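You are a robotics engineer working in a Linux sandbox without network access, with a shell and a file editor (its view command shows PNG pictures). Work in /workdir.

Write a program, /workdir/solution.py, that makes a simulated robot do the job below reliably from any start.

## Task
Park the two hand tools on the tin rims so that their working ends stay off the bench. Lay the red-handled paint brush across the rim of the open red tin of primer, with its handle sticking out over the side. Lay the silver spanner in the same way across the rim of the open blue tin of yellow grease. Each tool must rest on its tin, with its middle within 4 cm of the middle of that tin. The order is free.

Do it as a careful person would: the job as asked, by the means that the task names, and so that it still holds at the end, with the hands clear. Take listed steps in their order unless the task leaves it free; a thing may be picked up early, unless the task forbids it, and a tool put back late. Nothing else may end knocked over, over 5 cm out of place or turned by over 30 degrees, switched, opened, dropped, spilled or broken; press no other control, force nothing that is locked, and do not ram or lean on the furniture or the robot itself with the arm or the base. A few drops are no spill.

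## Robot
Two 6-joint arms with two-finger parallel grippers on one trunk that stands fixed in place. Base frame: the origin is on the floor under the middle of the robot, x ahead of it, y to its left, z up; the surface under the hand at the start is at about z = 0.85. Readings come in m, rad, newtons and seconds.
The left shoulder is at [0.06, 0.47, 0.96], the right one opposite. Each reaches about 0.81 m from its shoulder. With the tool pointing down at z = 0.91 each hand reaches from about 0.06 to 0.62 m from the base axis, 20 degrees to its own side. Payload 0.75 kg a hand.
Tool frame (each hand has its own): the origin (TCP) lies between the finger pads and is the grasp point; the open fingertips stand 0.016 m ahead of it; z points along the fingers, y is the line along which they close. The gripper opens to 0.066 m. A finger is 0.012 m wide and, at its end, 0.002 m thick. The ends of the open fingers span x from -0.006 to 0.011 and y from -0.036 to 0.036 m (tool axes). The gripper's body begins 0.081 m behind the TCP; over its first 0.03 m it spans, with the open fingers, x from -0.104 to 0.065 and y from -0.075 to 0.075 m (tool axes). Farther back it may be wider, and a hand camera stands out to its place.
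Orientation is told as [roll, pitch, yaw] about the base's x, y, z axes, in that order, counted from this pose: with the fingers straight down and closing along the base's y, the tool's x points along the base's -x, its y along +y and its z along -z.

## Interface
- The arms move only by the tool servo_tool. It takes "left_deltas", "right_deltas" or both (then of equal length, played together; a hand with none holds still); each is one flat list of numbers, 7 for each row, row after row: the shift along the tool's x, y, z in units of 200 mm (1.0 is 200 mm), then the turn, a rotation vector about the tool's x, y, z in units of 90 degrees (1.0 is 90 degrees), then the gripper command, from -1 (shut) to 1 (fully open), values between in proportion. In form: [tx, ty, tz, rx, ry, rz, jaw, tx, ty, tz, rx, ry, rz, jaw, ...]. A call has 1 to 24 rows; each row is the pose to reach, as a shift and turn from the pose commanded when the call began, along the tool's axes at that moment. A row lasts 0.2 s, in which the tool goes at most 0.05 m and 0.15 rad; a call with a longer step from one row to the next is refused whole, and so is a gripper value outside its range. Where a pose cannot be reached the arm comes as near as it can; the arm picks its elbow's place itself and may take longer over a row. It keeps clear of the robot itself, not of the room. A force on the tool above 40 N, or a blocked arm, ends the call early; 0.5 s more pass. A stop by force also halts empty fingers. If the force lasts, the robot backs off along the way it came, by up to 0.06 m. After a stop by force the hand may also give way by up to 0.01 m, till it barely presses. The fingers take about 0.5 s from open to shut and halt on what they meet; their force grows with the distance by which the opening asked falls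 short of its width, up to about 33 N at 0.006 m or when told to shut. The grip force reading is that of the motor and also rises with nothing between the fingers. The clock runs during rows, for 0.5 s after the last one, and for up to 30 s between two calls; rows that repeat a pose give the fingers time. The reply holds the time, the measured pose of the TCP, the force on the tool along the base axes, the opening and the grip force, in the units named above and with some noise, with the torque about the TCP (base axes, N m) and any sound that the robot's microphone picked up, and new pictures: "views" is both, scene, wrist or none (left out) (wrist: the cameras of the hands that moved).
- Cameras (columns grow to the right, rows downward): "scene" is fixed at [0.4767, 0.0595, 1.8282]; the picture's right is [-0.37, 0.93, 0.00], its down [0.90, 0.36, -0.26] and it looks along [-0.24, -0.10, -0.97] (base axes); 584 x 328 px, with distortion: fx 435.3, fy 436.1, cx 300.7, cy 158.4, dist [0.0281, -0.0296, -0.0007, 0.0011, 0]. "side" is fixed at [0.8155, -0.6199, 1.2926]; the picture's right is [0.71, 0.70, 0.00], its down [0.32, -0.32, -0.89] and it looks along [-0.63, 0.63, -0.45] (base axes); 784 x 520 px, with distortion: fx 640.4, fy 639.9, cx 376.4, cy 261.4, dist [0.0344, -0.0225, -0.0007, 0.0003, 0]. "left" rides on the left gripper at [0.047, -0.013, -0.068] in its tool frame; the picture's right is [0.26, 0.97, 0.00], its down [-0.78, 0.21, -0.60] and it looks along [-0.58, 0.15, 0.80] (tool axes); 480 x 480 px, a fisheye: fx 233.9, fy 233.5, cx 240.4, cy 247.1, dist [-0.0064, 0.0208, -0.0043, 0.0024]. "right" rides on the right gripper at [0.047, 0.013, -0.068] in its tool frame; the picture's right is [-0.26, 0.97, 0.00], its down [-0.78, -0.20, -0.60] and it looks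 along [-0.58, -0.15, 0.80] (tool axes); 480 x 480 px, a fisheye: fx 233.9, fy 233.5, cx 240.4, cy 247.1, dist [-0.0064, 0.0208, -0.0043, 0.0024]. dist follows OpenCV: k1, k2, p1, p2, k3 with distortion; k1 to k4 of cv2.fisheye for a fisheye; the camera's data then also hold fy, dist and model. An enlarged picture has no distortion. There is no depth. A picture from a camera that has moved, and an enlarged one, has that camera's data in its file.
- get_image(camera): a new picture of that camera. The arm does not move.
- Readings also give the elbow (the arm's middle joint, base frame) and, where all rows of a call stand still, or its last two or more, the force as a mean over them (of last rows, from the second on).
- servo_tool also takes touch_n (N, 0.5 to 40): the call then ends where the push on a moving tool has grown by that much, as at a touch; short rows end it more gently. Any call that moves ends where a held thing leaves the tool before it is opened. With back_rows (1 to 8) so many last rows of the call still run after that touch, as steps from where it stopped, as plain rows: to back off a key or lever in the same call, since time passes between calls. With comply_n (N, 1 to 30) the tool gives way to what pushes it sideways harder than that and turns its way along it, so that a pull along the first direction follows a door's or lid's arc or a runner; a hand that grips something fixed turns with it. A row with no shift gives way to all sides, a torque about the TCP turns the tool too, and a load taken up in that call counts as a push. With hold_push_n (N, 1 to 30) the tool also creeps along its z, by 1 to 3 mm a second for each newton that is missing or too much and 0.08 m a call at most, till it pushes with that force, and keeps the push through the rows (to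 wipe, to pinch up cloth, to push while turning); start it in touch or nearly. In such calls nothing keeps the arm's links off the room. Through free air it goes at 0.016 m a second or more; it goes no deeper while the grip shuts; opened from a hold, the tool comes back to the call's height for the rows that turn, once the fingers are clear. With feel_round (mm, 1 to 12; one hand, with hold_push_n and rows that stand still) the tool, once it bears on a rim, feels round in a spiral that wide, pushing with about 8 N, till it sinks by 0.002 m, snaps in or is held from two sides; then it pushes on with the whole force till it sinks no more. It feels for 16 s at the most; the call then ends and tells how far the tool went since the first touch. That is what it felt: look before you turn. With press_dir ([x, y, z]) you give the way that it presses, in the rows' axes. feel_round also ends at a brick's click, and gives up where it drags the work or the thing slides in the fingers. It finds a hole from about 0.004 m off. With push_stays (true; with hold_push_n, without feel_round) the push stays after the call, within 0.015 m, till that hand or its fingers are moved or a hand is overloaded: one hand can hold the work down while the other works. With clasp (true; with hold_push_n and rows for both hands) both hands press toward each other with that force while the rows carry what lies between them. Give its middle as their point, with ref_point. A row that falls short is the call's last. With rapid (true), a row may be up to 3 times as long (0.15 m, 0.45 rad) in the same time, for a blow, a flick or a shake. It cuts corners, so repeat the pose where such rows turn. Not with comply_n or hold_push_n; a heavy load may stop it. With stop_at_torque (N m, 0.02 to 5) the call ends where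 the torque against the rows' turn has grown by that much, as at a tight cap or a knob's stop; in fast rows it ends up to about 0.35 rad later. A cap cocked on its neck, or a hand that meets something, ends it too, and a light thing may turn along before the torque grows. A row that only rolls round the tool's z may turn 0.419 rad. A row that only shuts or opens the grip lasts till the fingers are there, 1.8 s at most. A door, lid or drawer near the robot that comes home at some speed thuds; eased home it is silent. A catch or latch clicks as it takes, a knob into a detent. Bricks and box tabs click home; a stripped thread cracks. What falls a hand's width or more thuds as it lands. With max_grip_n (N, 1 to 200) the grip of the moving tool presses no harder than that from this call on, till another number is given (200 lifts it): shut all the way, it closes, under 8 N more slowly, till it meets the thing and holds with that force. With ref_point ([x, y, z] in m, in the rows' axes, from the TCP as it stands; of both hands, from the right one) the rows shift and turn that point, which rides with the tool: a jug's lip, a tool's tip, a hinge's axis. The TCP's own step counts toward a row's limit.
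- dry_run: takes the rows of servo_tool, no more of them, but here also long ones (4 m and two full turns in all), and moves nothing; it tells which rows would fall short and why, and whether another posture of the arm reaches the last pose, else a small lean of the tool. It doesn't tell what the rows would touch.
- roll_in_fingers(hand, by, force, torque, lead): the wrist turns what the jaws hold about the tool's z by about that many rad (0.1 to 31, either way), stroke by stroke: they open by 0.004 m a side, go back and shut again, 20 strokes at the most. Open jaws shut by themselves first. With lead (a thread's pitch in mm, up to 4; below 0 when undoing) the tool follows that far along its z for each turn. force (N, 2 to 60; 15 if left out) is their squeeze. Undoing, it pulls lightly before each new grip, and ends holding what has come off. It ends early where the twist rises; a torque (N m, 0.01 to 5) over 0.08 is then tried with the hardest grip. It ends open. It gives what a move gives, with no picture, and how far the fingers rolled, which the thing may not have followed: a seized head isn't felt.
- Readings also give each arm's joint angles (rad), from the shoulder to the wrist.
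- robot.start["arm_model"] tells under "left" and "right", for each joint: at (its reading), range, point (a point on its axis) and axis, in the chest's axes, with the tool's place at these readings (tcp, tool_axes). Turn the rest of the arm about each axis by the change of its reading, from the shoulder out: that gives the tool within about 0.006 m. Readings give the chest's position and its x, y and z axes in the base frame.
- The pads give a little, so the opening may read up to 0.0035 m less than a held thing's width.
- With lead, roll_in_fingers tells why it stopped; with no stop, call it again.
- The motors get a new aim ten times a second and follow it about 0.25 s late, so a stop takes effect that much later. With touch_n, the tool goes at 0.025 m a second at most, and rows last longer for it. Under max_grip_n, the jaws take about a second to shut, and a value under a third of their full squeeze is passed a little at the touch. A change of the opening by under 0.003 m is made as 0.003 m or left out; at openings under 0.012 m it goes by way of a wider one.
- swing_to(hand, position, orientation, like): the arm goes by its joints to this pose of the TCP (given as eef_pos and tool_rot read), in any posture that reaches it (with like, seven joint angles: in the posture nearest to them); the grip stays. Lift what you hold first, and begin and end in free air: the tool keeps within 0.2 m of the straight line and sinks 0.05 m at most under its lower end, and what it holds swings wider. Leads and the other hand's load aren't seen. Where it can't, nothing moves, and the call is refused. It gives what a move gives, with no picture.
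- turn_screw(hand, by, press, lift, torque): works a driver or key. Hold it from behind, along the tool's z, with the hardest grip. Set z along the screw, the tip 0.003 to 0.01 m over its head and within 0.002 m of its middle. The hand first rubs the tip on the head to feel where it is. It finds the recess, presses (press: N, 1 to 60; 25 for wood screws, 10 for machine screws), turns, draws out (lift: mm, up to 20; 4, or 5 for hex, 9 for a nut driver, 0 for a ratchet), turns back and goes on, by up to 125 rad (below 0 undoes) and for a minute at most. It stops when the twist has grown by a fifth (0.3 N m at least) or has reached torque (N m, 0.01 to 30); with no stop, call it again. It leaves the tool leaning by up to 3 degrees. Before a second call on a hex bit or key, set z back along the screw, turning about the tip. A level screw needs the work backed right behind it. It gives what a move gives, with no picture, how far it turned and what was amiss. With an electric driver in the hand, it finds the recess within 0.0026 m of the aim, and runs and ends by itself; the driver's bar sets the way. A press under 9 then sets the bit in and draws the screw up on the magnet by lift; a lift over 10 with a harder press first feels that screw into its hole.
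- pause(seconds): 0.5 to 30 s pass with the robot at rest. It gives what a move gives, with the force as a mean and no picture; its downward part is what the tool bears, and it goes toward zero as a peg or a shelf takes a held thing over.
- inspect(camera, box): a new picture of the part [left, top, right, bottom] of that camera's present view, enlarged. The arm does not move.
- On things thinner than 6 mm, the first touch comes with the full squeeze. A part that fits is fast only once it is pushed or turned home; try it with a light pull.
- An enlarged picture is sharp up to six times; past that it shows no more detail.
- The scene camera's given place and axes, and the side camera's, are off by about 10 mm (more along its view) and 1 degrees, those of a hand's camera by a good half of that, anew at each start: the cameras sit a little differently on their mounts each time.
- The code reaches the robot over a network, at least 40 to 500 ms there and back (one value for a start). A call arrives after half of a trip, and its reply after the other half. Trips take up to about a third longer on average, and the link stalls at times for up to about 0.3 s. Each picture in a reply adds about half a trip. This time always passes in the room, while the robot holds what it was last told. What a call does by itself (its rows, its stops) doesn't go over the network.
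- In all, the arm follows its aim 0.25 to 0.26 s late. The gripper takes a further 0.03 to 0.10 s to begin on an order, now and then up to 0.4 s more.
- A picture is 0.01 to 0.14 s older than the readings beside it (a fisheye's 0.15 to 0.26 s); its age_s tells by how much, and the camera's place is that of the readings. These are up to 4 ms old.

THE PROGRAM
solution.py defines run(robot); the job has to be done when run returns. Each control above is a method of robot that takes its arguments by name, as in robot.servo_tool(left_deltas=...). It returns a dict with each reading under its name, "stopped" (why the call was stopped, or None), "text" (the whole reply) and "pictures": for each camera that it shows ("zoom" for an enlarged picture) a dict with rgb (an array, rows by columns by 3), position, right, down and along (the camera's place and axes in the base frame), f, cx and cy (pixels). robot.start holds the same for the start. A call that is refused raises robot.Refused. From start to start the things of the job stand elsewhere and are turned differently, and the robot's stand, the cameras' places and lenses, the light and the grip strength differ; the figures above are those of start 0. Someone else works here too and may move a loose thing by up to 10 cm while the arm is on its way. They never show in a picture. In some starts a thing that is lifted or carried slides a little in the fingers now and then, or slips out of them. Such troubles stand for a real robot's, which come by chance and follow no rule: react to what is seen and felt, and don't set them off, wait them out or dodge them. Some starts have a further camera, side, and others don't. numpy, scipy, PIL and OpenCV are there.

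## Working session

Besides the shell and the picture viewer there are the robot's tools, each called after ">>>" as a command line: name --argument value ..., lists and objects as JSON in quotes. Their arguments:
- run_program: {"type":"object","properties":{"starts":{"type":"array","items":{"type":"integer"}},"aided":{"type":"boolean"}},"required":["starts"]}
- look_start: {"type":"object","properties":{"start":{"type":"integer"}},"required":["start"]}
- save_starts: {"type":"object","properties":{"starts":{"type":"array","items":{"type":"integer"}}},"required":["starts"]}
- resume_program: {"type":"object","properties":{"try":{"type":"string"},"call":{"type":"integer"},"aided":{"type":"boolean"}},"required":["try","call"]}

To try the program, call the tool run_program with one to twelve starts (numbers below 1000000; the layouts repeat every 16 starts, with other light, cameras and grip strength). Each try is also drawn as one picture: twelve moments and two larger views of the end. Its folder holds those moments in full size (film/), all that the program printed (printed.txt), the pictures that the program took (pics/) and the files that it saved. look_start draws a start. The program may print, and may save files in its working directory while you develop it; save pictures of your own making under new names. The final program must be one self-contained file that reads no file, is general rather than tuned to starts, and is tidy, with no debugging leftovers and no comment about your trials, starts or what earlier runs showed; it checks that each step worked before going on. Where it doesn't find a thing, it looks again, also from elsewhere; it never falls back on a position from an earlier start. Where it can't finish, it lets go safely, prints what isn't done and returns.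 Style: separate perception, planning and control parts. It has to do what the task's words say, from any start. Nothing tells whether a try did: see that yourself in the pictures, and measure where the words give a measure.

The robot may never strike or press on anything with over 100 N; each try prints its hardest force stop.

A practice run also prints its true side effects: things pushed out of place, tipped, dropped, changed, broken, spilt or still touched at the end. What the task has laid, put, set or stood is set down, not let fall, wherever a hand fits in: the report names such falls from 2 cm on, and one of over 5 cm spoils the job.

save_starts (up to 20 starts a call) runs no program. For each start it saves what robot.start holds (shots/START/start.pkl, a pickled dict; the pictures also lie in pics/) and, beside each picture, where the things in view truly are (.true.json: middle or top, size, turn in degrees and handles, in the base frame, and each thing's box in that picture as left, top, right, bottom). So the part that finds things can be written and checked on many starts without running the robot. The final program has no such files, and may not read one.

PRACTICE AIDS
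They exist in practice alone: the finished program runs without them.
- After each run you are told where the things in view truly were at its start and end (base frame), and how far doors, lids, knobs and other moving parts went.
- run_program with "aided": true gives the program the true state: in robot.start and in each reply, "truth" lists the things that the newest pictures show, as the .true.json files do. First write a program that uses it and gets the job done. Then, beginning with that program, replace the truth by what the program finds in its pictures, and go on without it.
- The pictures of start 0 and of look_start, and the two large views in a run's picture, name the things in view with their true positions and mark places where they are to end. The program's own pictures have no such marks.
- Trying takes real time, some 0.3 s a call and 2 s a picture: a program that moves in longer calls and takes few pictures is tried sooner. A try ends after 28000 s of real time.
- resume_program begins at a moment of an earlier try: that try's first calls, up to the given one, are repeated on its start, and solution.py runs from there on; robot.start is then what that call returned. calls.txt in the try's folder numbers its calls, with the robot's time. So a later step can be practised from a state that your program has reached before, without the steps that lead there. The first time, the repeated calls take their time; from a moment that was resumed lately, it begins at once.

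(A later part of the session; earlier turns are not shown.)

>>> run_program --starts '[3008,3009,3010,3011,3012,3013,3014,3015,3016,3017,3018,3019]'

```text
start 3008: the program ran to its end; ended at 257 s after 154 calls; force stops 0; side effects: none; picture: runs/028_start3008/film.png
truly, at the start (base frame, m): paint brush middle [0.403, 0.089, 0.858], turned 0.0 degrees; open primer tin middle [0.384, 0.25, 0.87], turned 62.0 degrees; seventeen millimetre spanner middle [0.389, -0.269, 0.854], turned -137.0 degrees; open grease tin middle [0.355, -0.046, 0.87], turned 121.0 degrees; bronze slide plate middle [0.575, -0.131, 0.854], turned -92.0 degrees; spatter shield middle [0.535, -0.32, 0.851], turned -87.0 degrees; bare stop plate middle [0.575, 0.129, 0.854], turned -88.0 degrees; sanding block middle [0.395, 0.409, 0.865], turned -98.0 degrees
truly, at the end (base frame, m): paint brush middle [0.395, 0.252, 0.898], turned 12.0 degrees; open primer tin middle [0.384, 0.25, 0.87], turned 62.0 degrees; seventeen millimetre spanner middle [0.356, -0.045, 0.892], turned -131.0 degrees; open grease tin middle [0.355, -0.046, 0.87], turned 121.0 degrees; sanding block middle [0.395, 0.409, 0.865], turned -98.0 degrees; job card middle [0.475, -0.58, 0.851], turned -86.0 degrees; spatter shield middle [0.535, -0.32, 0.851], turned -87.0 degrees; wire brush middle [0.395, 0.72, 0.87], turned -86.0 degrees; oversprayed earth plate middle [0.575, 0.409, 0.852], turned -94.0 degrees
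truly, parts that move: screws drawer slides from 0 (shut) to 464 (open) mm: 0 at the start, 0 to 0 on the way, 0 at the end
Setback: the spanner slipped out of the fingers.
The paint brush rests across the primer tin.
The spanner rests across the grease tin.

start 3009: the program ran to its end; ended at 176 s after 110 calls; force stops 0; side effects: none; picture: runs/028_start3009/film.png
truly, at the start (base frame, m): paint brush middle [0.353, 0.24, 0.858], turned 0.0 degrees; open primer tin middle [0.306, 0.358, 0.87], turned 120.0 degrees; seventeen millimetre spanner middle [0.342, -0.121, 0.854], turned 176.0 degrees; open grease tin middle [0.387, 0.041, 0.87], turned 26.0 degrees; bronze slide plate middle [0.525, 0.02, 0.854], turned -92.0 degrees; bare stop plate middle [0.525, 0.28, 0.854], turned -88.0 degrees; sanding block middle [0.345, 0.56, 0.865], turned -98.0 degrees; spatter shield middle [0.485, -0.27, 0.851], turned -87.0 degrees; oversprayed earth plate middle [0.525, 0.56, 0.852], turned -94.0 degrees
truly, at the end (base frame, m): paint brush middle [0.317, 0.36, 0.898], turned 7.0 degrees; open primer tin middle [0.306, 0.358, 0.87], turned 120.0 degrees; seventeen millimetre spanner middle [0.386, 0.043, 0.892], turned -128.0 degrees; open grease tin middle [0.387, 0.041, 0.87], turned 26.0 degrees; sanding block middle [0.345, 0.56, 0.865], turned -98.0 degrees; job card middle [0.425, -0.53, 0.851], turned -86.0 degrees; spatter shield middle [0.485, -0.27, 0.851], turned -87.0 degrees; oversprayed earth plate middle [0.525, 0.56, 0.852], turned -94.0 degrees; bare stop plate middle [0.525, 0.28, 0.854], turned -88.0 degrees; wire brush middle [0.345, 0.77, 0.87], turned -86.0 degrees; job card middle [0.425, -0.7, 0.851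], turned -93.0 degrees
truly, parts that move: screws drawer slides from 0 (shut) to 464 (open) mm: 0 at the start, 0 to 0 on the way, 0 at the end
The paint brush rests across the primer tin.
The spanner rests across the grease tin.

start 3010: the program ran to its end; ended at 379 s after 246 calls; force stops 0; side effects: none; picture: runs/028_start3010/film.png
truly, at the start (base frame, m): paint brush middle [0.403, 0.057, 0.858], turned 0.0 degrees; open primer tin middle [0.423, 0.195, 0.87], turned -76.0 degrees; seventeen millimetre spanner middle [0.368, -0.278, 0.854], turned -30.0 degrees; open grease tin middle [0.384, -0.057, 0.87], turned 90.0 degrees; bronze slide plate middle [0.575, -0.163, 0.854], turned -92.0 degrees; sanding block middle [0.395, 0.377, 0.865], turned -98.0 degrees; spatter shield middle [0.535, -0.37, 0.851], turned -87.0 degrees; bare stop plate middle [0.575, 0.097, 0.854], turned -88.0 degrees
truly, at the end (base frame, m): paint brush middle [0.43, 0.202, 0.898], turned 17.0 degrees; open primer tin middle [0.423, 0.195, 0.87], turned -76.0 degrees; seventeen millimetre spanner middle [0.385, -0.056, 0.892], turned 11.0 degrees; open grease tin middle [0.384, -0.057, 0.87], turned 90.0 degrees; sanding block middle [0.395, 0.377, 0.865], turned -98.0 degrees; wire brush middle [0.395, 0.67, 0.87], turned -86.0 degrees; spatter shield middle [0.535, -0.37, 0.851], turned -87.0 degrees; oversprayed earth plate middle [0.575, 0.377, 0.852], turned -94.0 degrees; job card middle [0.475, -0.63, 0.851], turned -86.0 degrees; rusty foot plate middle [0.575, 0.637, 0.854], turned -87.0 degrees
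Setback: the paint brush has moved.
Setback: the paint brush slipped out of the fingers.
Setback: the paint brush slipped out of the fingers.
Setback: the paint brush slipped out of the fingers.
The paint brush rests across the primer tin.
The spanner rests across the grease tin.

start 3011: the program ran to its end; ended at 190 s after 132 calls; force stops 0; side effects: none; picture: runs/028_start3011/film.png
truly, at the start (base frame, m): paint brush middle [0.325, 0.101, 0.858], turned -33.0 degrees; open primer tin middle [0.323, 0.273, 0.87], turned 90.0 degrees; seventeen millimetre spanner middle [0.32, -0.392, 0.854], turned 112.0 degrees; open grease tin middle [0.316, -0.168, 0.87], turned 18.0 degrees; bare stop plate middle [0.525, 0.133, 0.854], turned -88.0 degrees; bronze slide plate middle [0.525, -0.127, 0.854], turned -92.0 degrees; spatter shield middle [0.485, -0.32, 0.851], turned -87.0 degrees; sanding block middle [0.345, 0.413, 0.865], turned -98.0 degrees; oversprayed earth plate middle [0.525, 0.413, 0.852], turned -94.0 degrees
truly, at the end (base frame, m): paint brush middle [0.334, 0.273, 0.898], turned -17.0 degrees; open primer tin middle [0.323, 0.273, 0.87], turned 90.0 degrees; seventeen millimetre spanner middle [0.312, -0.165, 0.892], turned 144.0 degrees; open grease tin middle [0.316, -0.168, 0.87], turned 18.0 degrees; sanding block middle [0.345, 0.413, 0.865], turned -98.0 degrees; job card middle [0.425, -0.58, 0.851], turned -86.0 degrees; spatter shield middle [0.485, -0.32, 0.851], turned -87.0 degrees; oversprayed earth plate middle [0.525, 0.413, 0.852], turned -94.0 degrees; wire brush middle [0.345, 0.72, 0.87], turned -86.0 degrees; rusty foot plate middle [0.525, 0.673, 0.854], turned -87.0 degrees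; job card middle [0.425, -0.75, 0.851], turned -93.0 degrees; bare stop plate middle [0.525, 0.133, 0.854], turned -88.0 degrees
truly, parts that move: screws drawer slides from 0 (shut) to 464 (open) mm: 0 at the start, 0 to 0 on the way, 0 at the end; bolts drawer slides from 0 (shut) to 464 (open) mm: 0 at the start, 0 to 0 on the way, 0 at the end
Setback: the paint brush has moved.
The paint brush rests across the primer tin.
The spanner rests across the grease tin.

start 3012: the program ran to its end; ended at 138 s after 110 calls; force stops 0; side effects: none; picture: runs/028_start3012/film.png
truly, at the start (base frame, m): paint brush middle [0.303, 0.176, 0.858], turned 0.0 degrees; open primer tin middle [0.259, 0.344, 0.87], turned -99.0 degrees; seventeen millimetre spanner middle [0.268, -0.208, 0.854], turned -121.0 degrees; open grease tin middle [0.252, 0.013, 0.87], turned 27.0 degrees; oversprayed earth plate middle [0.475, 0.496, 0.852], turned -94.0 degrees; bare stop plate middle [0.475, 0.216, 0.854], turned -88.0 degrees; sanding block middle [0.295, 0.496, 0.865], turned -98.0 degrees; bronze slide plate middle [0.475, -0.044, 0.854], turned -92.0 degrees; spatter shield middle [0.435, -0.32, 0.851], turned -87.0 degrees; wire brush middle [0.295, 0.72, 0.87], turned -86.0 degrees; shop rag middle [0.737, 0.598, 0.851], its own corners [[0.599, 0.705, 0.851], [0.627, 0.468, 0.851], [0.867, 0.495, 0.851], [0.839, 0.732, 0.852]], 100% lying open; rusty foot plate middle [0.475, 0.756, 0.854], turned -87.0 degrees
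truly, at the end (base frame, m): paint brush middle [0.269, 0.355, 0.898], turned 19.0 degrees; open primer tin middle [0.259, 0.344, 0.87], turned -99.0 degrees; seventeen millimetre spanner middle [0.249, 0.011, 0.892], turned -101.0 degrees; open grease tin middle [0.252, 0.013, 0.87], turned 27.0 degrees; sanding block middle [0.295, 0.496, 0.865], turned -98.0 degrees; spatter shield middle [0.435, -0.32, 0.851], turned -87.0 degrees; job card middle [0.375, -0.58, 0.851], turned -86.0 degrees; oversprayed earth plate middle [0.475, 0.496, 0.852], turned -94.0 degrees; wire brush middle [0.295, 0.72, 0.87], turned -86.0 degrees; bare stop plate middle [0.475, 0.216, 0.854], turned -88.0 degrees; job card middle [0.375, -0.75, 0.851], turned -93.0 degrees
truly, parts that move: screws drawer slides from 0 (shut) to 464 (open) mm: 0 at the start, 0 to 0 on the way, 0 at the end
The paint brush rests across the primer tin.
The spanner rests across the grease tin.

start 3013: the program ran to its end; ended at 154 s after 117 calls; force stops 0; side effects: none; picture: runs/028_start3013/film.png
truly, at the start (base frame, m): paint brush middle [0.353, 0.091, 0.858], turned 0.0 degrees; open primer tin middle [0.374, 0.211, 0.87], turned 157.0 degrees; seventeen millimetre spanner middle [0.336, -0.353, 0.854], turned -80.0 degrees; open grease tin middle [0.311, -0.06, 0.87], turned -66.0 degrees; spatter shield middle [0.485, -0.32, 0.851], turned -87.0 degrees; bare stop plate middle [0.525, 0.131, 0.854], turned -88.0 degrees; bronze slide plate middle [0.525, -0.129, 0.854], turned -92.0 degrees; sanding block middle [0.345, 0.411, 0.865], turned -98.0 degrees; oversprayed earth plate middle [0.525, 0.411, 0.852], turned -94.0 degrees; job card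 middle [0.425, -0.58, 0.851], turned -86.0 degrees; anti-spatter spray trigger middle [0.785, -0.284, 1.075], turned to -0.0 degrees (shut 0.0, open 20.0); ten millimetre cap screw middle [0.414, -0.448, 0.674], turned -86.0 degrees; grease pad middle [0.74, -0.08, 0.866]
truly, at the end (base frame, m): paint brush middle [0.386, 0.216, 0.898], turned 10.0 degrees; open primer tin middle [0.374, 0.211, 0.87], turned 157.0 degrees; seventeen millimetre spanner middle [0.311, -0.058, 0.892], turned -48.0 degrees; open grease tin middle [0.311, -0.06, 0.87], turned -66.0 degrees; sanding block middle [0.345, 0.411, 0.865], turned -98.0 degrees; job card middle [0.425, -0.58, 0.851], turned -86.0 degrees; spatter shield middle [0.485, -0.32, 0.851], turned -87.0 degrees; oversprayed earth plate middle [0.525, 0.411, 0.852], turned -94.0 degrees; wire brush middle [0.345, 0.72, 0.87], turned -86.0 degrees; rusty foot plate middle [0.525, 0.671, 0.854], turned -87.0 degrees; job card middle [0.425, -0.75, 0.851], turned -93.0 degrees; bare stop plate middle [0.525, 0.131, 0.854], turned -88.0 degrees
truly, parts that move: anti-spatter spray trigger turns from 0 (shut) to 20 (open) degrees: -0 at the start, -0 to -0 on the way, -0 at the end; screws drawer slides from 0 (shut) to 464 (open) mm: 0 at the start, 0 to 0 on the way, 0 at the end
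The paint brush rests across the primer tin.
The spanner rests across the grease tin.

start 3014: the program ran to its end; ended at 381 s after 205 calls; force stops 0; side effects: none; picture: runs/028_start3014/film.png
truly, at the start (base frame, m): paint brush middle [0.387, 0.045, 0.858], turned -175.0 degrees; open primer tin middle [0.371, 0.199, 0.87], turned -125.0 degrees; seventeen millimetre spanner middle [0.393, -0.465, 0.854], turned -89.0 degrees; open grease tin middle [0.362, -0.117, 0.87], turned 46.0 degrees; bare stop plate middle [0.575, 0.073, 0.854], turned -88.0 degrees; sanding block middle [0.395, 0.353, 0.865], turned -98.0 degrees; spatter shield middle [0.535, -0.37, 0.851], turned -87.0 degrees; bronze slide plate middle [0.575, -0.187, 0.854], turned -92.0 degrees; oversprayed earth plate middle [0.575, 0.353, 0.852], turned -94.0 degrees
truly, at the end (base frame, m): paint brush middle [0.362, 0.195, 0.898], turned -158.0 degrees; open primer tin middle [0.371, 0.199, 0.87], turned -125.0 degrees; seventeen millimetre spanner middle [0.36, -0.113, 0.892], turned -21.0 degrees; open grease tin middle [0.362, -0.117, 0.87], turned 46.0 degrees; sanding block middle [0.395, 0.353, 0.865], turned -98.0 degrees; wire brush middle [0.395, 0.67, 0.87], turned -86.0 degrees; spatter shield middle [0.535, -0.37, 0.851], turned -87.0 degrees; job card middle [0.475, -0.63, 0.851], turned -86.0 degrees; oversprayed earth plate middle [0.575, 0.353, 0.852], turned -94.0 degrees; rusty foot plate middle [0.575, 0.613, 0.854], turned -87.0 degrees; bronze slide plate middle [0.575, -0.187, 0.854], turned -92.0 degrees
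truly, parts that move: screws drawer slides from 0 (shut) to 464 (open) mm: 0 at the start, 0 to 0 on the way, 0 at the end; bolts drawer slides from 0 (shut) to 464 (open) mm: 0 at the start, 0 to 0 on the way, 0 at the end
Setback: the paint brush slipped out of the fingers.
Setback: the spanner slipped out of the fingers.
Setback: the spanner has moved.
The paint brush rests across the primer tin.
The spanner rests across the grease tin.

start 3015: the program ran to its end; ended at 200 s after 114 calls; force stops 0; side effects: none; picture: runs/028_start3015/film.png
truly, at the start (base frame, m): paint brush middle [0.339, 0.189, 0.858], turned 2.0 degrees; open primer tin middle [0.309, 0.302, 0.87], turned -170.0 degrees; seventeen millimetre spanner middle [0.427, -0.219, 0.854], turned 1.0 degrees; open grease tin middle [0.295, 0.051, 0.87], turned 3.0 degrees; bronze slide plate middle [0.56, -0.08, 0.854], turned -92.0 degrees; bare stop plate middle [0.56, 0.18, 0.854], turned -88.0 degrees; spatter shield middle [0.485, -0.32, 0.851], turned -87.0 degrees; sanding block middle [0.38, 0.46, 0.865], turned -98.0 degrees; grease pad middle [0.74, -0.08, 0.866]; oversprayed earth plate middle [0.56, 0.46, 0.852], turned -94.0 degrees
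truly, at the end (base frame, m): paint brush middle [0.318, 0.303, 0.898], turned 7.0 degrees; open primer tin middle [0.309, 0.302, 0.87], turned -170.0 degrees; seventeen millimetre spanner middle [0.295, 0.052, 0.892], turned 58.0 degrees; open grease tin middle [0.295, 0.051, 0.87], turned 3.0 degrees; sanding block middle [0.38, 0.46, 0.865], turned -98.0 degrees; job card middle [0.425, -0.58, 0.851], turned -86.0 degrees; spatter shield middle [0.485, -0.321, 0.851], turned -87.0 degrees; wire brush middle [0.345, 0.72, 0.87], turned -86.0 degrees; oversprayed earth plate middle [0.56, 0.46, 0.852], turned -94.0 degrees; job card middle [0.425, -0.75, 0.851], turned -93.0 degrees; bare stop plate middle [0.56, 0.18, 0.854], turned -88.0 degrees
truly, parts that move: anti-spatter spray trigger turns from 0 (shut) to 20 (open) degrees: -0 at the start, -0 to -0 on the way, -0 at the end; screws drawer slides from 0 (shut) to 464 (open) mm: 0 at the start, 0 to 0 on the way, 0 at the end; bolts drawer slides from 0 (shut) to 464 (open) mm: 0 at the start, 0 to 0 on the way, 0 at the end
The paint brush rests across the primer tin.
The spanner rests across the grease tin.

start 3016: the program ran to its end; ended at 174 s after 113 calls; force stops 0; side effects: none; picture: runs/028_start3016/film.png
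truly, at the start (base frame, m): paint brush middle [0.338, 0.178, 0.858], turned -141.0 degrees; open primer tin middle [0.362, 0.342, 0.87], turned 9.0 degrees; seventeen millimetre spanner middle [0.342, -0.273, 0.854], turned -106.0 degrees; open grease tin middle [0.308, -0.07, 0.87], turned -15.0 degrees; bare stop plate middle [0.525, 0.197, 0.854], turned -88.0 degrees; bronze slide plate middle [0.525, -0.063, 0.854], turned -92.0 degrees; sanding block middle [0.345, 0.477, 0.865], turned -98.0 degrees; spatter shield middle [0.485, -0.27, 0.851], turned -87.0 degrees; oversprayed earth plate middle [0.525, 0.477, 0.852], turned -94.0 degrees; grease pad middle [0.74, -0.03, 0.866]
truly, at the end (base frame, m): paint brush middle [0.36, 0.33, 0.898], turned -116.0 degrees; open primer tin middle [0.362, 0.342, 0.87], turned 9.0 degrees; seventeen millimetre spanner middle [0.308, -0.071, 0.892], turned -79.0 degrees; open grease tin middle [0.308, -0.07, 0.87], turned -15.0 degrees; sanding block middle [0.345, 0.477, 0.865], turned -98.0 degrees; job card middle [0.425, -0.53, 0.851], turned -86.0 degrees; oversprayed earth plate middle [0.525, 0.477, 0.852], turned -94.0 degrees; spatter shield middle [0.485, -0.27, 0.851], turned -87.0 degrees; wire brush middle [0.345, 0.77, 0.87], turned -86.0 degrees; job card middle [0.425, -0.7, 0.851], turned -93.0 degrees; bare stop plate middle [0.525, 0.197, 0.854], turned -88.0 degrees
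truly, parts that move: screws drawer slides from 0 (shut) to 464 (open) mm: 0 at the start, 0 to 0 on the way, 0 at the end; bolts drawer slides from 0 (shut) to 464 (open) mm: 0 at the start, 0 to 0 on the way, 0 at the end
The paint brush rests across the primer tin.
The spanner rests across the grease tin.

start 3017: the program ran to its end; ended at 176 s after 117 calls; force stops 0; side effects: none; picture: runs/028_start3017/film.png
truly, at the start (base frame, m): paint brush middle [0.353, 0.189, 0.858], turned 0.0 degrees; open primer tin middle [0.374, 0.306, 0.87], turned -9.0 degrees; seventeen millimetre spanner middle [0.347, -0.324, 0.854], turned 64.0 degrees; open grease tin middle [0.349, 0.024, 0.87], turned 168.0 degrees; bare stop plate middle [0.525, 0.229, 0.854], turned -88.0 degrees; bronze slide plate middle [0.525, -0.031, 0.854], turned -92.0 degrees; sanding block middle [0.345, 0.509, 0.865], turned -98.0 degrees; spatter shield middle [0.485, -0.32, 0.851], turned -87.0 degrees; oversprayed earth plate middle [0.525, 0.509, 0.852], turned -94.0 degrees
truly, at the end (base frame, m): paint brush middle [0.383, 0.31, 0.898], turned 13.0 degrees; open primer tin middle [0.374, 0.306, 0.87], turned -9.0 degrees; seventeen millimetre spanner middle [0.347, 0.02, 0.892], turned 59.0 degrees; open grease tin middle [0.349, 0.024, 0.87], turned 168.0 degrees; sanding block middle [0.345, 0.509, 0.865], turned -98.0 degrees; job card middle [0.425, -0.58, 0.851], turned -86.0 degrees; spatter shield middle [0.485, -0.32, 0.851], turned -87.0 degrees; oversprayed earth plate middle [0.525, 0.509, 0.852], turned -94.0 degrees; wire brush middle [0.345, 0.72, 0.87], turned -86.0 degrees; bare stop plate middle [0.525, 0.229, 0.854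], turned -88.0 degrees; job card middle [0.425, -0.75, 0.851], turned -93.0 degrees
truly, parts that move: screws drawer slides from 0 (shut) to 464 (open) mm: 0 at the start, 0 to 0 on the way, 0 at the end; anti-spatter spray trigger turns from 0 (shut) to 20 (open) degrees: -0 at the start, -0 to -0 on the way, -0 at the end
The paint brush rests across the primer tin.
The spanner rests across the grease tin.

start 3018: the program ran to its end; ended at 306 s after 174 calls; force stops 0; side effects: none; picture: runs/028_start3018/film.png
truly, at the start (base frame, m): paint brush middle [0.303, 0.124, 0.858], turned 0.0 degrees; open primer tin middle [0.261, 0.267, 0.87], turned 26.0 degrees; seventeen millimetre spanner middle [0.259, -0.301, 0.854], turned 98.0 degrees; open grease tin middle [0.245, 0.018, 0.87], turned 87.0 degrees; bronze slide plate middle [0.475, -0.096, 0.854], turned -92.0 degrees; bare stop plate middle [0.475, 0.164, 0.854], turned -88.0 degrees; sanding block middle [0.295, 0.444, 0.865], turned -98.0 degrees; spatter shield middle [0.435, -0.37, 0.851], turned -87.0 degrees; oversprayed earth plate middle [0.475, 0.444, 0.852], turned -94.0 degrees
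truly, at the end (base frame, m): paint brush middle [0.272, 0.27, 0.898], turned 0.0 degrees; open primer tin middle [0.261, 0.267, 0.87], turned 26.0 degrees; seventeen millimetre spanner middle [0.244, 0.022, 0.892], turned 123.0 degrees; open grease tin middle [0.245, 0.018, 0.87], turned 87.0 degrees; sanding block middle [0.295, 0.444, 0.865], turned -98.0 degrees; spatter shield middle [0.435, -0.37, 0.851], turned -87.0 degrees; oversprayed earth plate middle [0.475, 0.444, 0.852], turned -94.0 degrees; wire brush middle [0.295, 0.67, 0.87], turned -86.0 degrees; job card middle [0.375, -0.63, 0.851], turned -86.0 degrees; bare stop plate middle [0.475, 0.164, 0.854], turned -88.0 degrees; rusty foot plate middle [0.475, 0.704, 0.854], turned -87.0 degrees; anti-spatter spray trigger middle [0.735, -0.333, 1.075], turned to -0.0 degrees (shut 0.0, open 20.0)
truly, parts that move: screws drawer slides from 0 (shut) to 464 (open) mm: 0 at the start, 0 to 0 on the way, 0 at the end; anti-spatter spray trigger turns from 0 (shut) to 20 (open) degrees: -0 at the start, -0 to -0 on the way, -0 at the end
Setback: the paint brush slipped out of the fingers.
Setback: the paint brush slipped out of the fingers.
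The paint brush rests across the primer tin.
The spanner rests across the grease tin.

start 3019: the program ran to its end; ended at 172 s after 118 calls; force stops 0; side effects: none; picture: runs/028_start3019/film.png
truly, at the start (base frame, m): paint brush middle [0.279, 0.097, 0.858], turned 27.0 degrees; open primer tin middle [0.276, 0.256, 0.87], turned -156.0 degrees; seventeen millimetre spanner middle [0.231, -0.341, 0.854], turned -97.0 degrees; open grease tin middle [0.324, -0.103, 0.87], turned 75.0 degrees; bare stop plate middle [0.475, 0.172, 0.854], turned -88.0 degrees; spatter shield middle [0.435, -0.27, 0.851], turned -87.0 degrees; bronze slide plate middle [0.475, -0.088, 0.854], turned -92.0 degrees; sanding block middle [0.295, 0.452, 0.865], turned -98.0 degrees; oversprayed earth plate middle [0.475, 0.452, 0.852], turned -94.0 degrees; grease pad middle [0.69, -0.03, 0.866]; anti-spatter spray trigger middle [0.735, -0.233, 1.075], turned to -0.0 degrees (shut 0.0, open 20.0); job card middle [0.375, -0.53, 0.851], turned -86.0 degrees
truly, at the end (base frame, m): paint brush middle [0.285, 0.264, 0.898], turned 43.0 degrees; open primer tin middle [0.276, 0.256, 0.87], turned -156.0 degrees; seventeen millimetre spanner middle [0.327, -0.102, 0.892], turned -73.0 degrees; open grease tin middle [0.324, -0.103, 0.87], turned 75.0 degrees; sanding block middle [0.295, 0.452, 0.865], turned -98.0 degrees; job card middle [0.375, -0.53, 0.851], turned -86.0 degrees; oversprayed earth plate middle [0.475, 0.452, 0.852], turned -94.0 degrees; spatter shield middle [0.435, -0.27, 0.851], turned -87.0 degrees; job card middle [0.375, -0.7, 0.851], turned -93.0 degrees; wire brush middle [0.295, 0.77, 0.87], turned -86.0 degrees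; bare stop plate middle [0.475, 0.172, 0.854], turned -88.0 degrees; rusty foot plate middle [0.475, 0.712, 0.854], turned -87.0 degrees
truly, parts that move: anti-spatter spray trigger turns from 0 (shut) to 20 (open) degrees: -0 at the start, -0 to -0 on the way, -0 at the end; screws drawer slides from 0 (shut) to 464 (open) mm: 0 at the start, 0 to 0 on the way, 0 at the end; bolts drawer slides from 0 (shut) to 464 (open) mm: 0 at the start, 0 to 0 on the way, 0 at the end
The paint brush rests across the primer tin.
The spanner rests across the grease tin.
```

```bash
cd /workdir && md5sum solution.py solution_v5.py && ls runs | tail -20 && ls runs/028* | head -40
```

```text
9ab7f8eea49b0305f29feb134022fcb2  solution.py
9ab7f8eea49b0305f29feb134022fcb2  solution_v5.py
027_start2003
027_start2005
027_start2006
027_start2007
027_start2008
027_start2009
027_start2012
027_start2015
028_start3008
028_start3009
028_start3010
028_start3011
028_start3012
028_start3013
028_start3014
028_start3015
028_start3016
028_start3017
028_start3018
028_start3019
runs/028_start3008:
calls.txt
film
film.png
pics
printed.txt
solution.py

runs/028_start3009:
calls.txt
film
film.png
pics
printed.txt
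solution.py

runs/028_start3010:
calls.txt
film
film.png
pics
printed.txt
solution.py

runs/028_start3011:
calls.txt
film
film.png
pics
printed.txt
solution.py

runs/028_start3012:
calls.txt
film
film.png
pics
printed.txt
solution.py
```

View /workdir/runs/028_start3010/film.png

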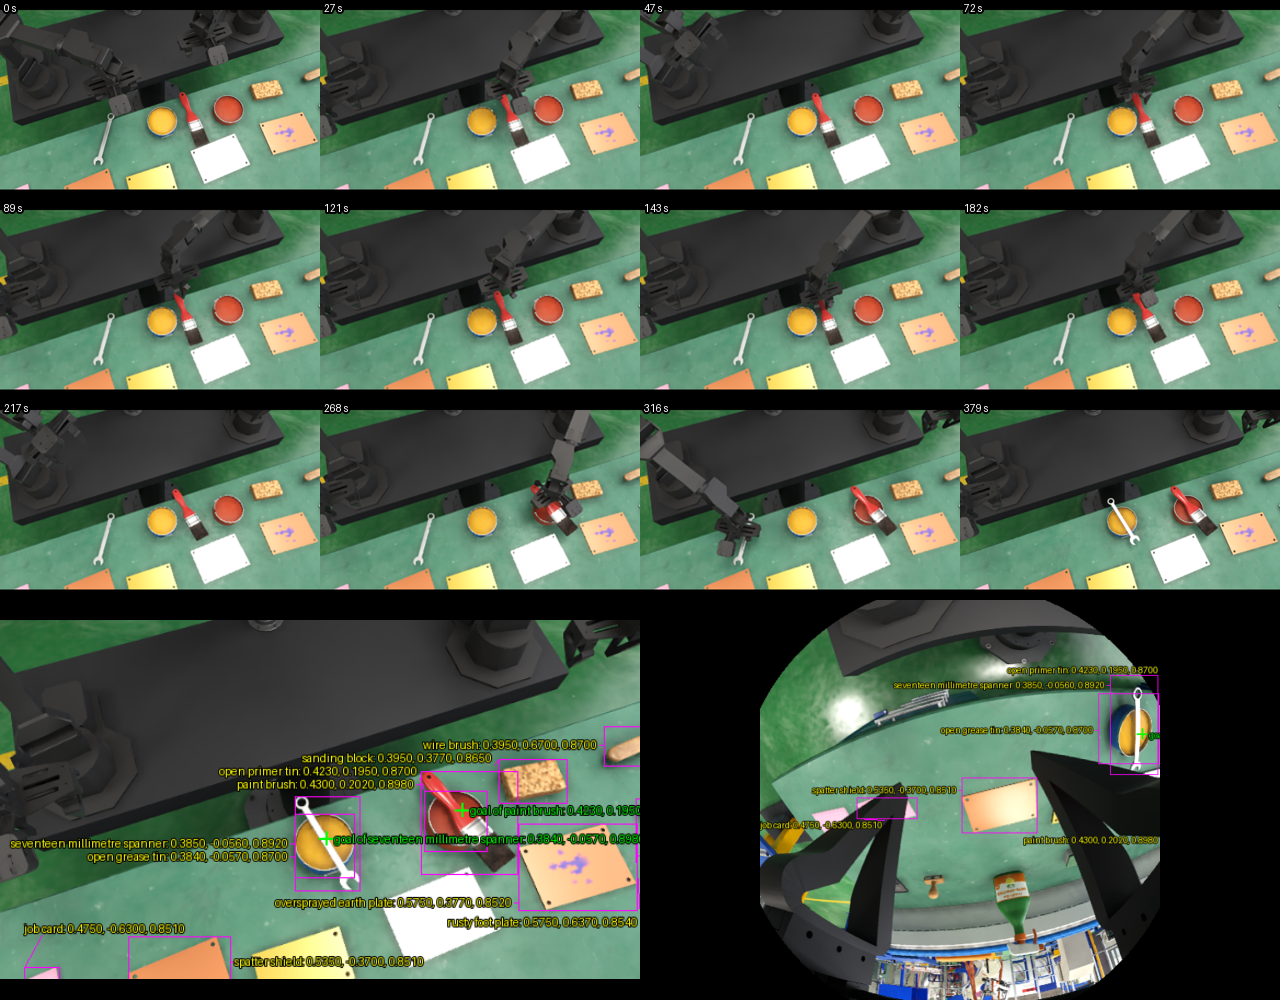

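```bash
cd /workdir && for d in runs/028_*; do echo "== $d $(md5sum < $d/solution.py | cut -c1-8)"; cat $d/printed.txt; done; ls runs/028_start3010/film
```

```text
== runs/028_start3008 9ab7f8ee
Setback: the spanner slipped out of the fingers.
The paint brush rests across the primer tin.
The spanner rests across the grease tin.
== runs/028_start3009 9ab7f8ee
The paint brush rests across the primer tin.
The spanner rests across the grease tin.
== runs/028_start3010 9ab7f8ee
Setback: the paint brush has moved.
Setback: the paint brush slipped out of the fingers.
Setback: the paint brush slipped out of the fingers.
Setback: the paint brush slipped out of the fingers.
The paint brush rests across the primer tin.
The spanner rests across the grease tin.
== runs/028_start3011 9ab7f8ee
Setback: the paint brush has moved.
The paint brush rests across the primer tin.
The spanner rests across the grease tin.
== runs/028_start3012 9ab7f8ee
The paint brush rests across the primer tin.
The spanner rests across the grease tin.
== runs/028_start3013 9ab7f8ee
The paint brush rests across the primer tin.
The spanner rests across the grease tin.
== runs/028_start3014 9ab7f8ee
Setback: the paint brush slipped out of the fingers.
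Setback: the spanner slipped out of the fingers.
Setback: the spanner has moved.
The paint brush rests across the primer tin.
The spanner rests across the grease tin.
== runs/028_start3015 9ab7f8ee
The paint brush rests across the primer tin.
The spanner rests across the grease tin.
== runs/028_start3016 9ab7f8ee
The paint brush rests across the primer tin.
The spanner rests across the grease tin.
== runs/028_start3017 9ab7f8ee
The paint brush rests across the primer tin.
The spanner rests across the grease tin.
== runs/028_start3018 9ab7f8ee
Setback: the paint brush slipped out of the fingers.
Setback: the paint brush slipped out of the fingers.
The paint brush rests across the primer tin.
The spanner rests across the grease tin.
== runs/028_start3019 9ab7f8ee
The paint brush rests across the primer tin.
The spanner rests across the grease tin.
00_0s.png
01_27s.png
02_47s.png
03_72s.png
04_89s.png
05_121s.png
06_143s.png
07_182s.png
08_217s.png
09_268s.png
10_316s.png
11_379s.png
```

```bash
cd /workdir && md5sum solution.py && python3 - <<'E'
import glob
from PIL import Image, ImageDraw
ds=sorted(glob.glob('runs/028_*'))
W,H=584,328
M=Image.new('RGB',(3*W,4*H))
for i,d in enumerate(ds):
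    f=sorted(glob.glob(d+'/film/*.png'))[-1]
    im=Image.open(f).convert('RGB').resize((W,H))
    ImageDraw.Draw(im).text((5,5),d[-4:],fill=(255,255,0))
    M.paste(im,((i%3)*W,(i//3)*H))
M.save('/tmp/ends_028.png')
E
```

```text
9ab7f8eea49b0305f29feb134022fcb2  solution.py
```

View /tmp/ends_028.png

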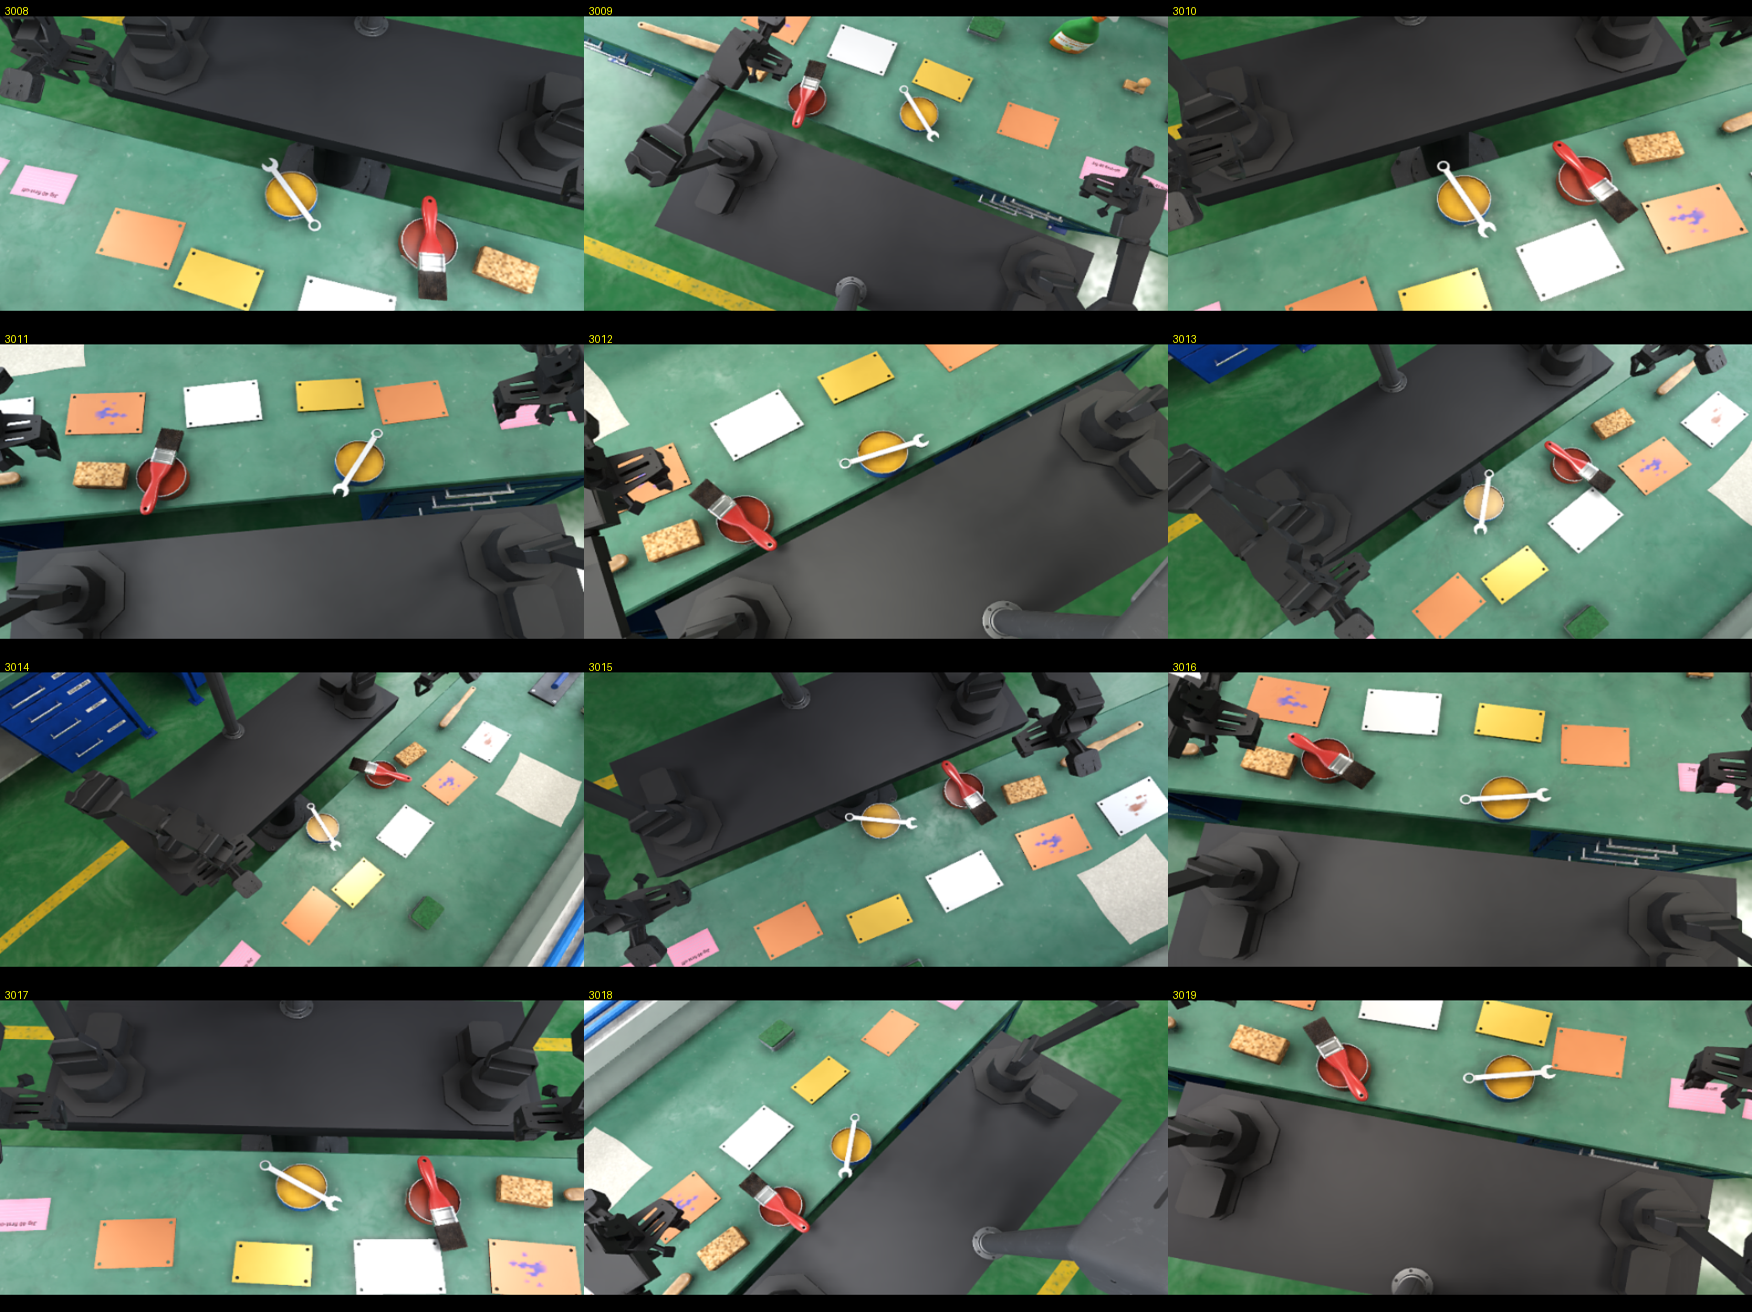

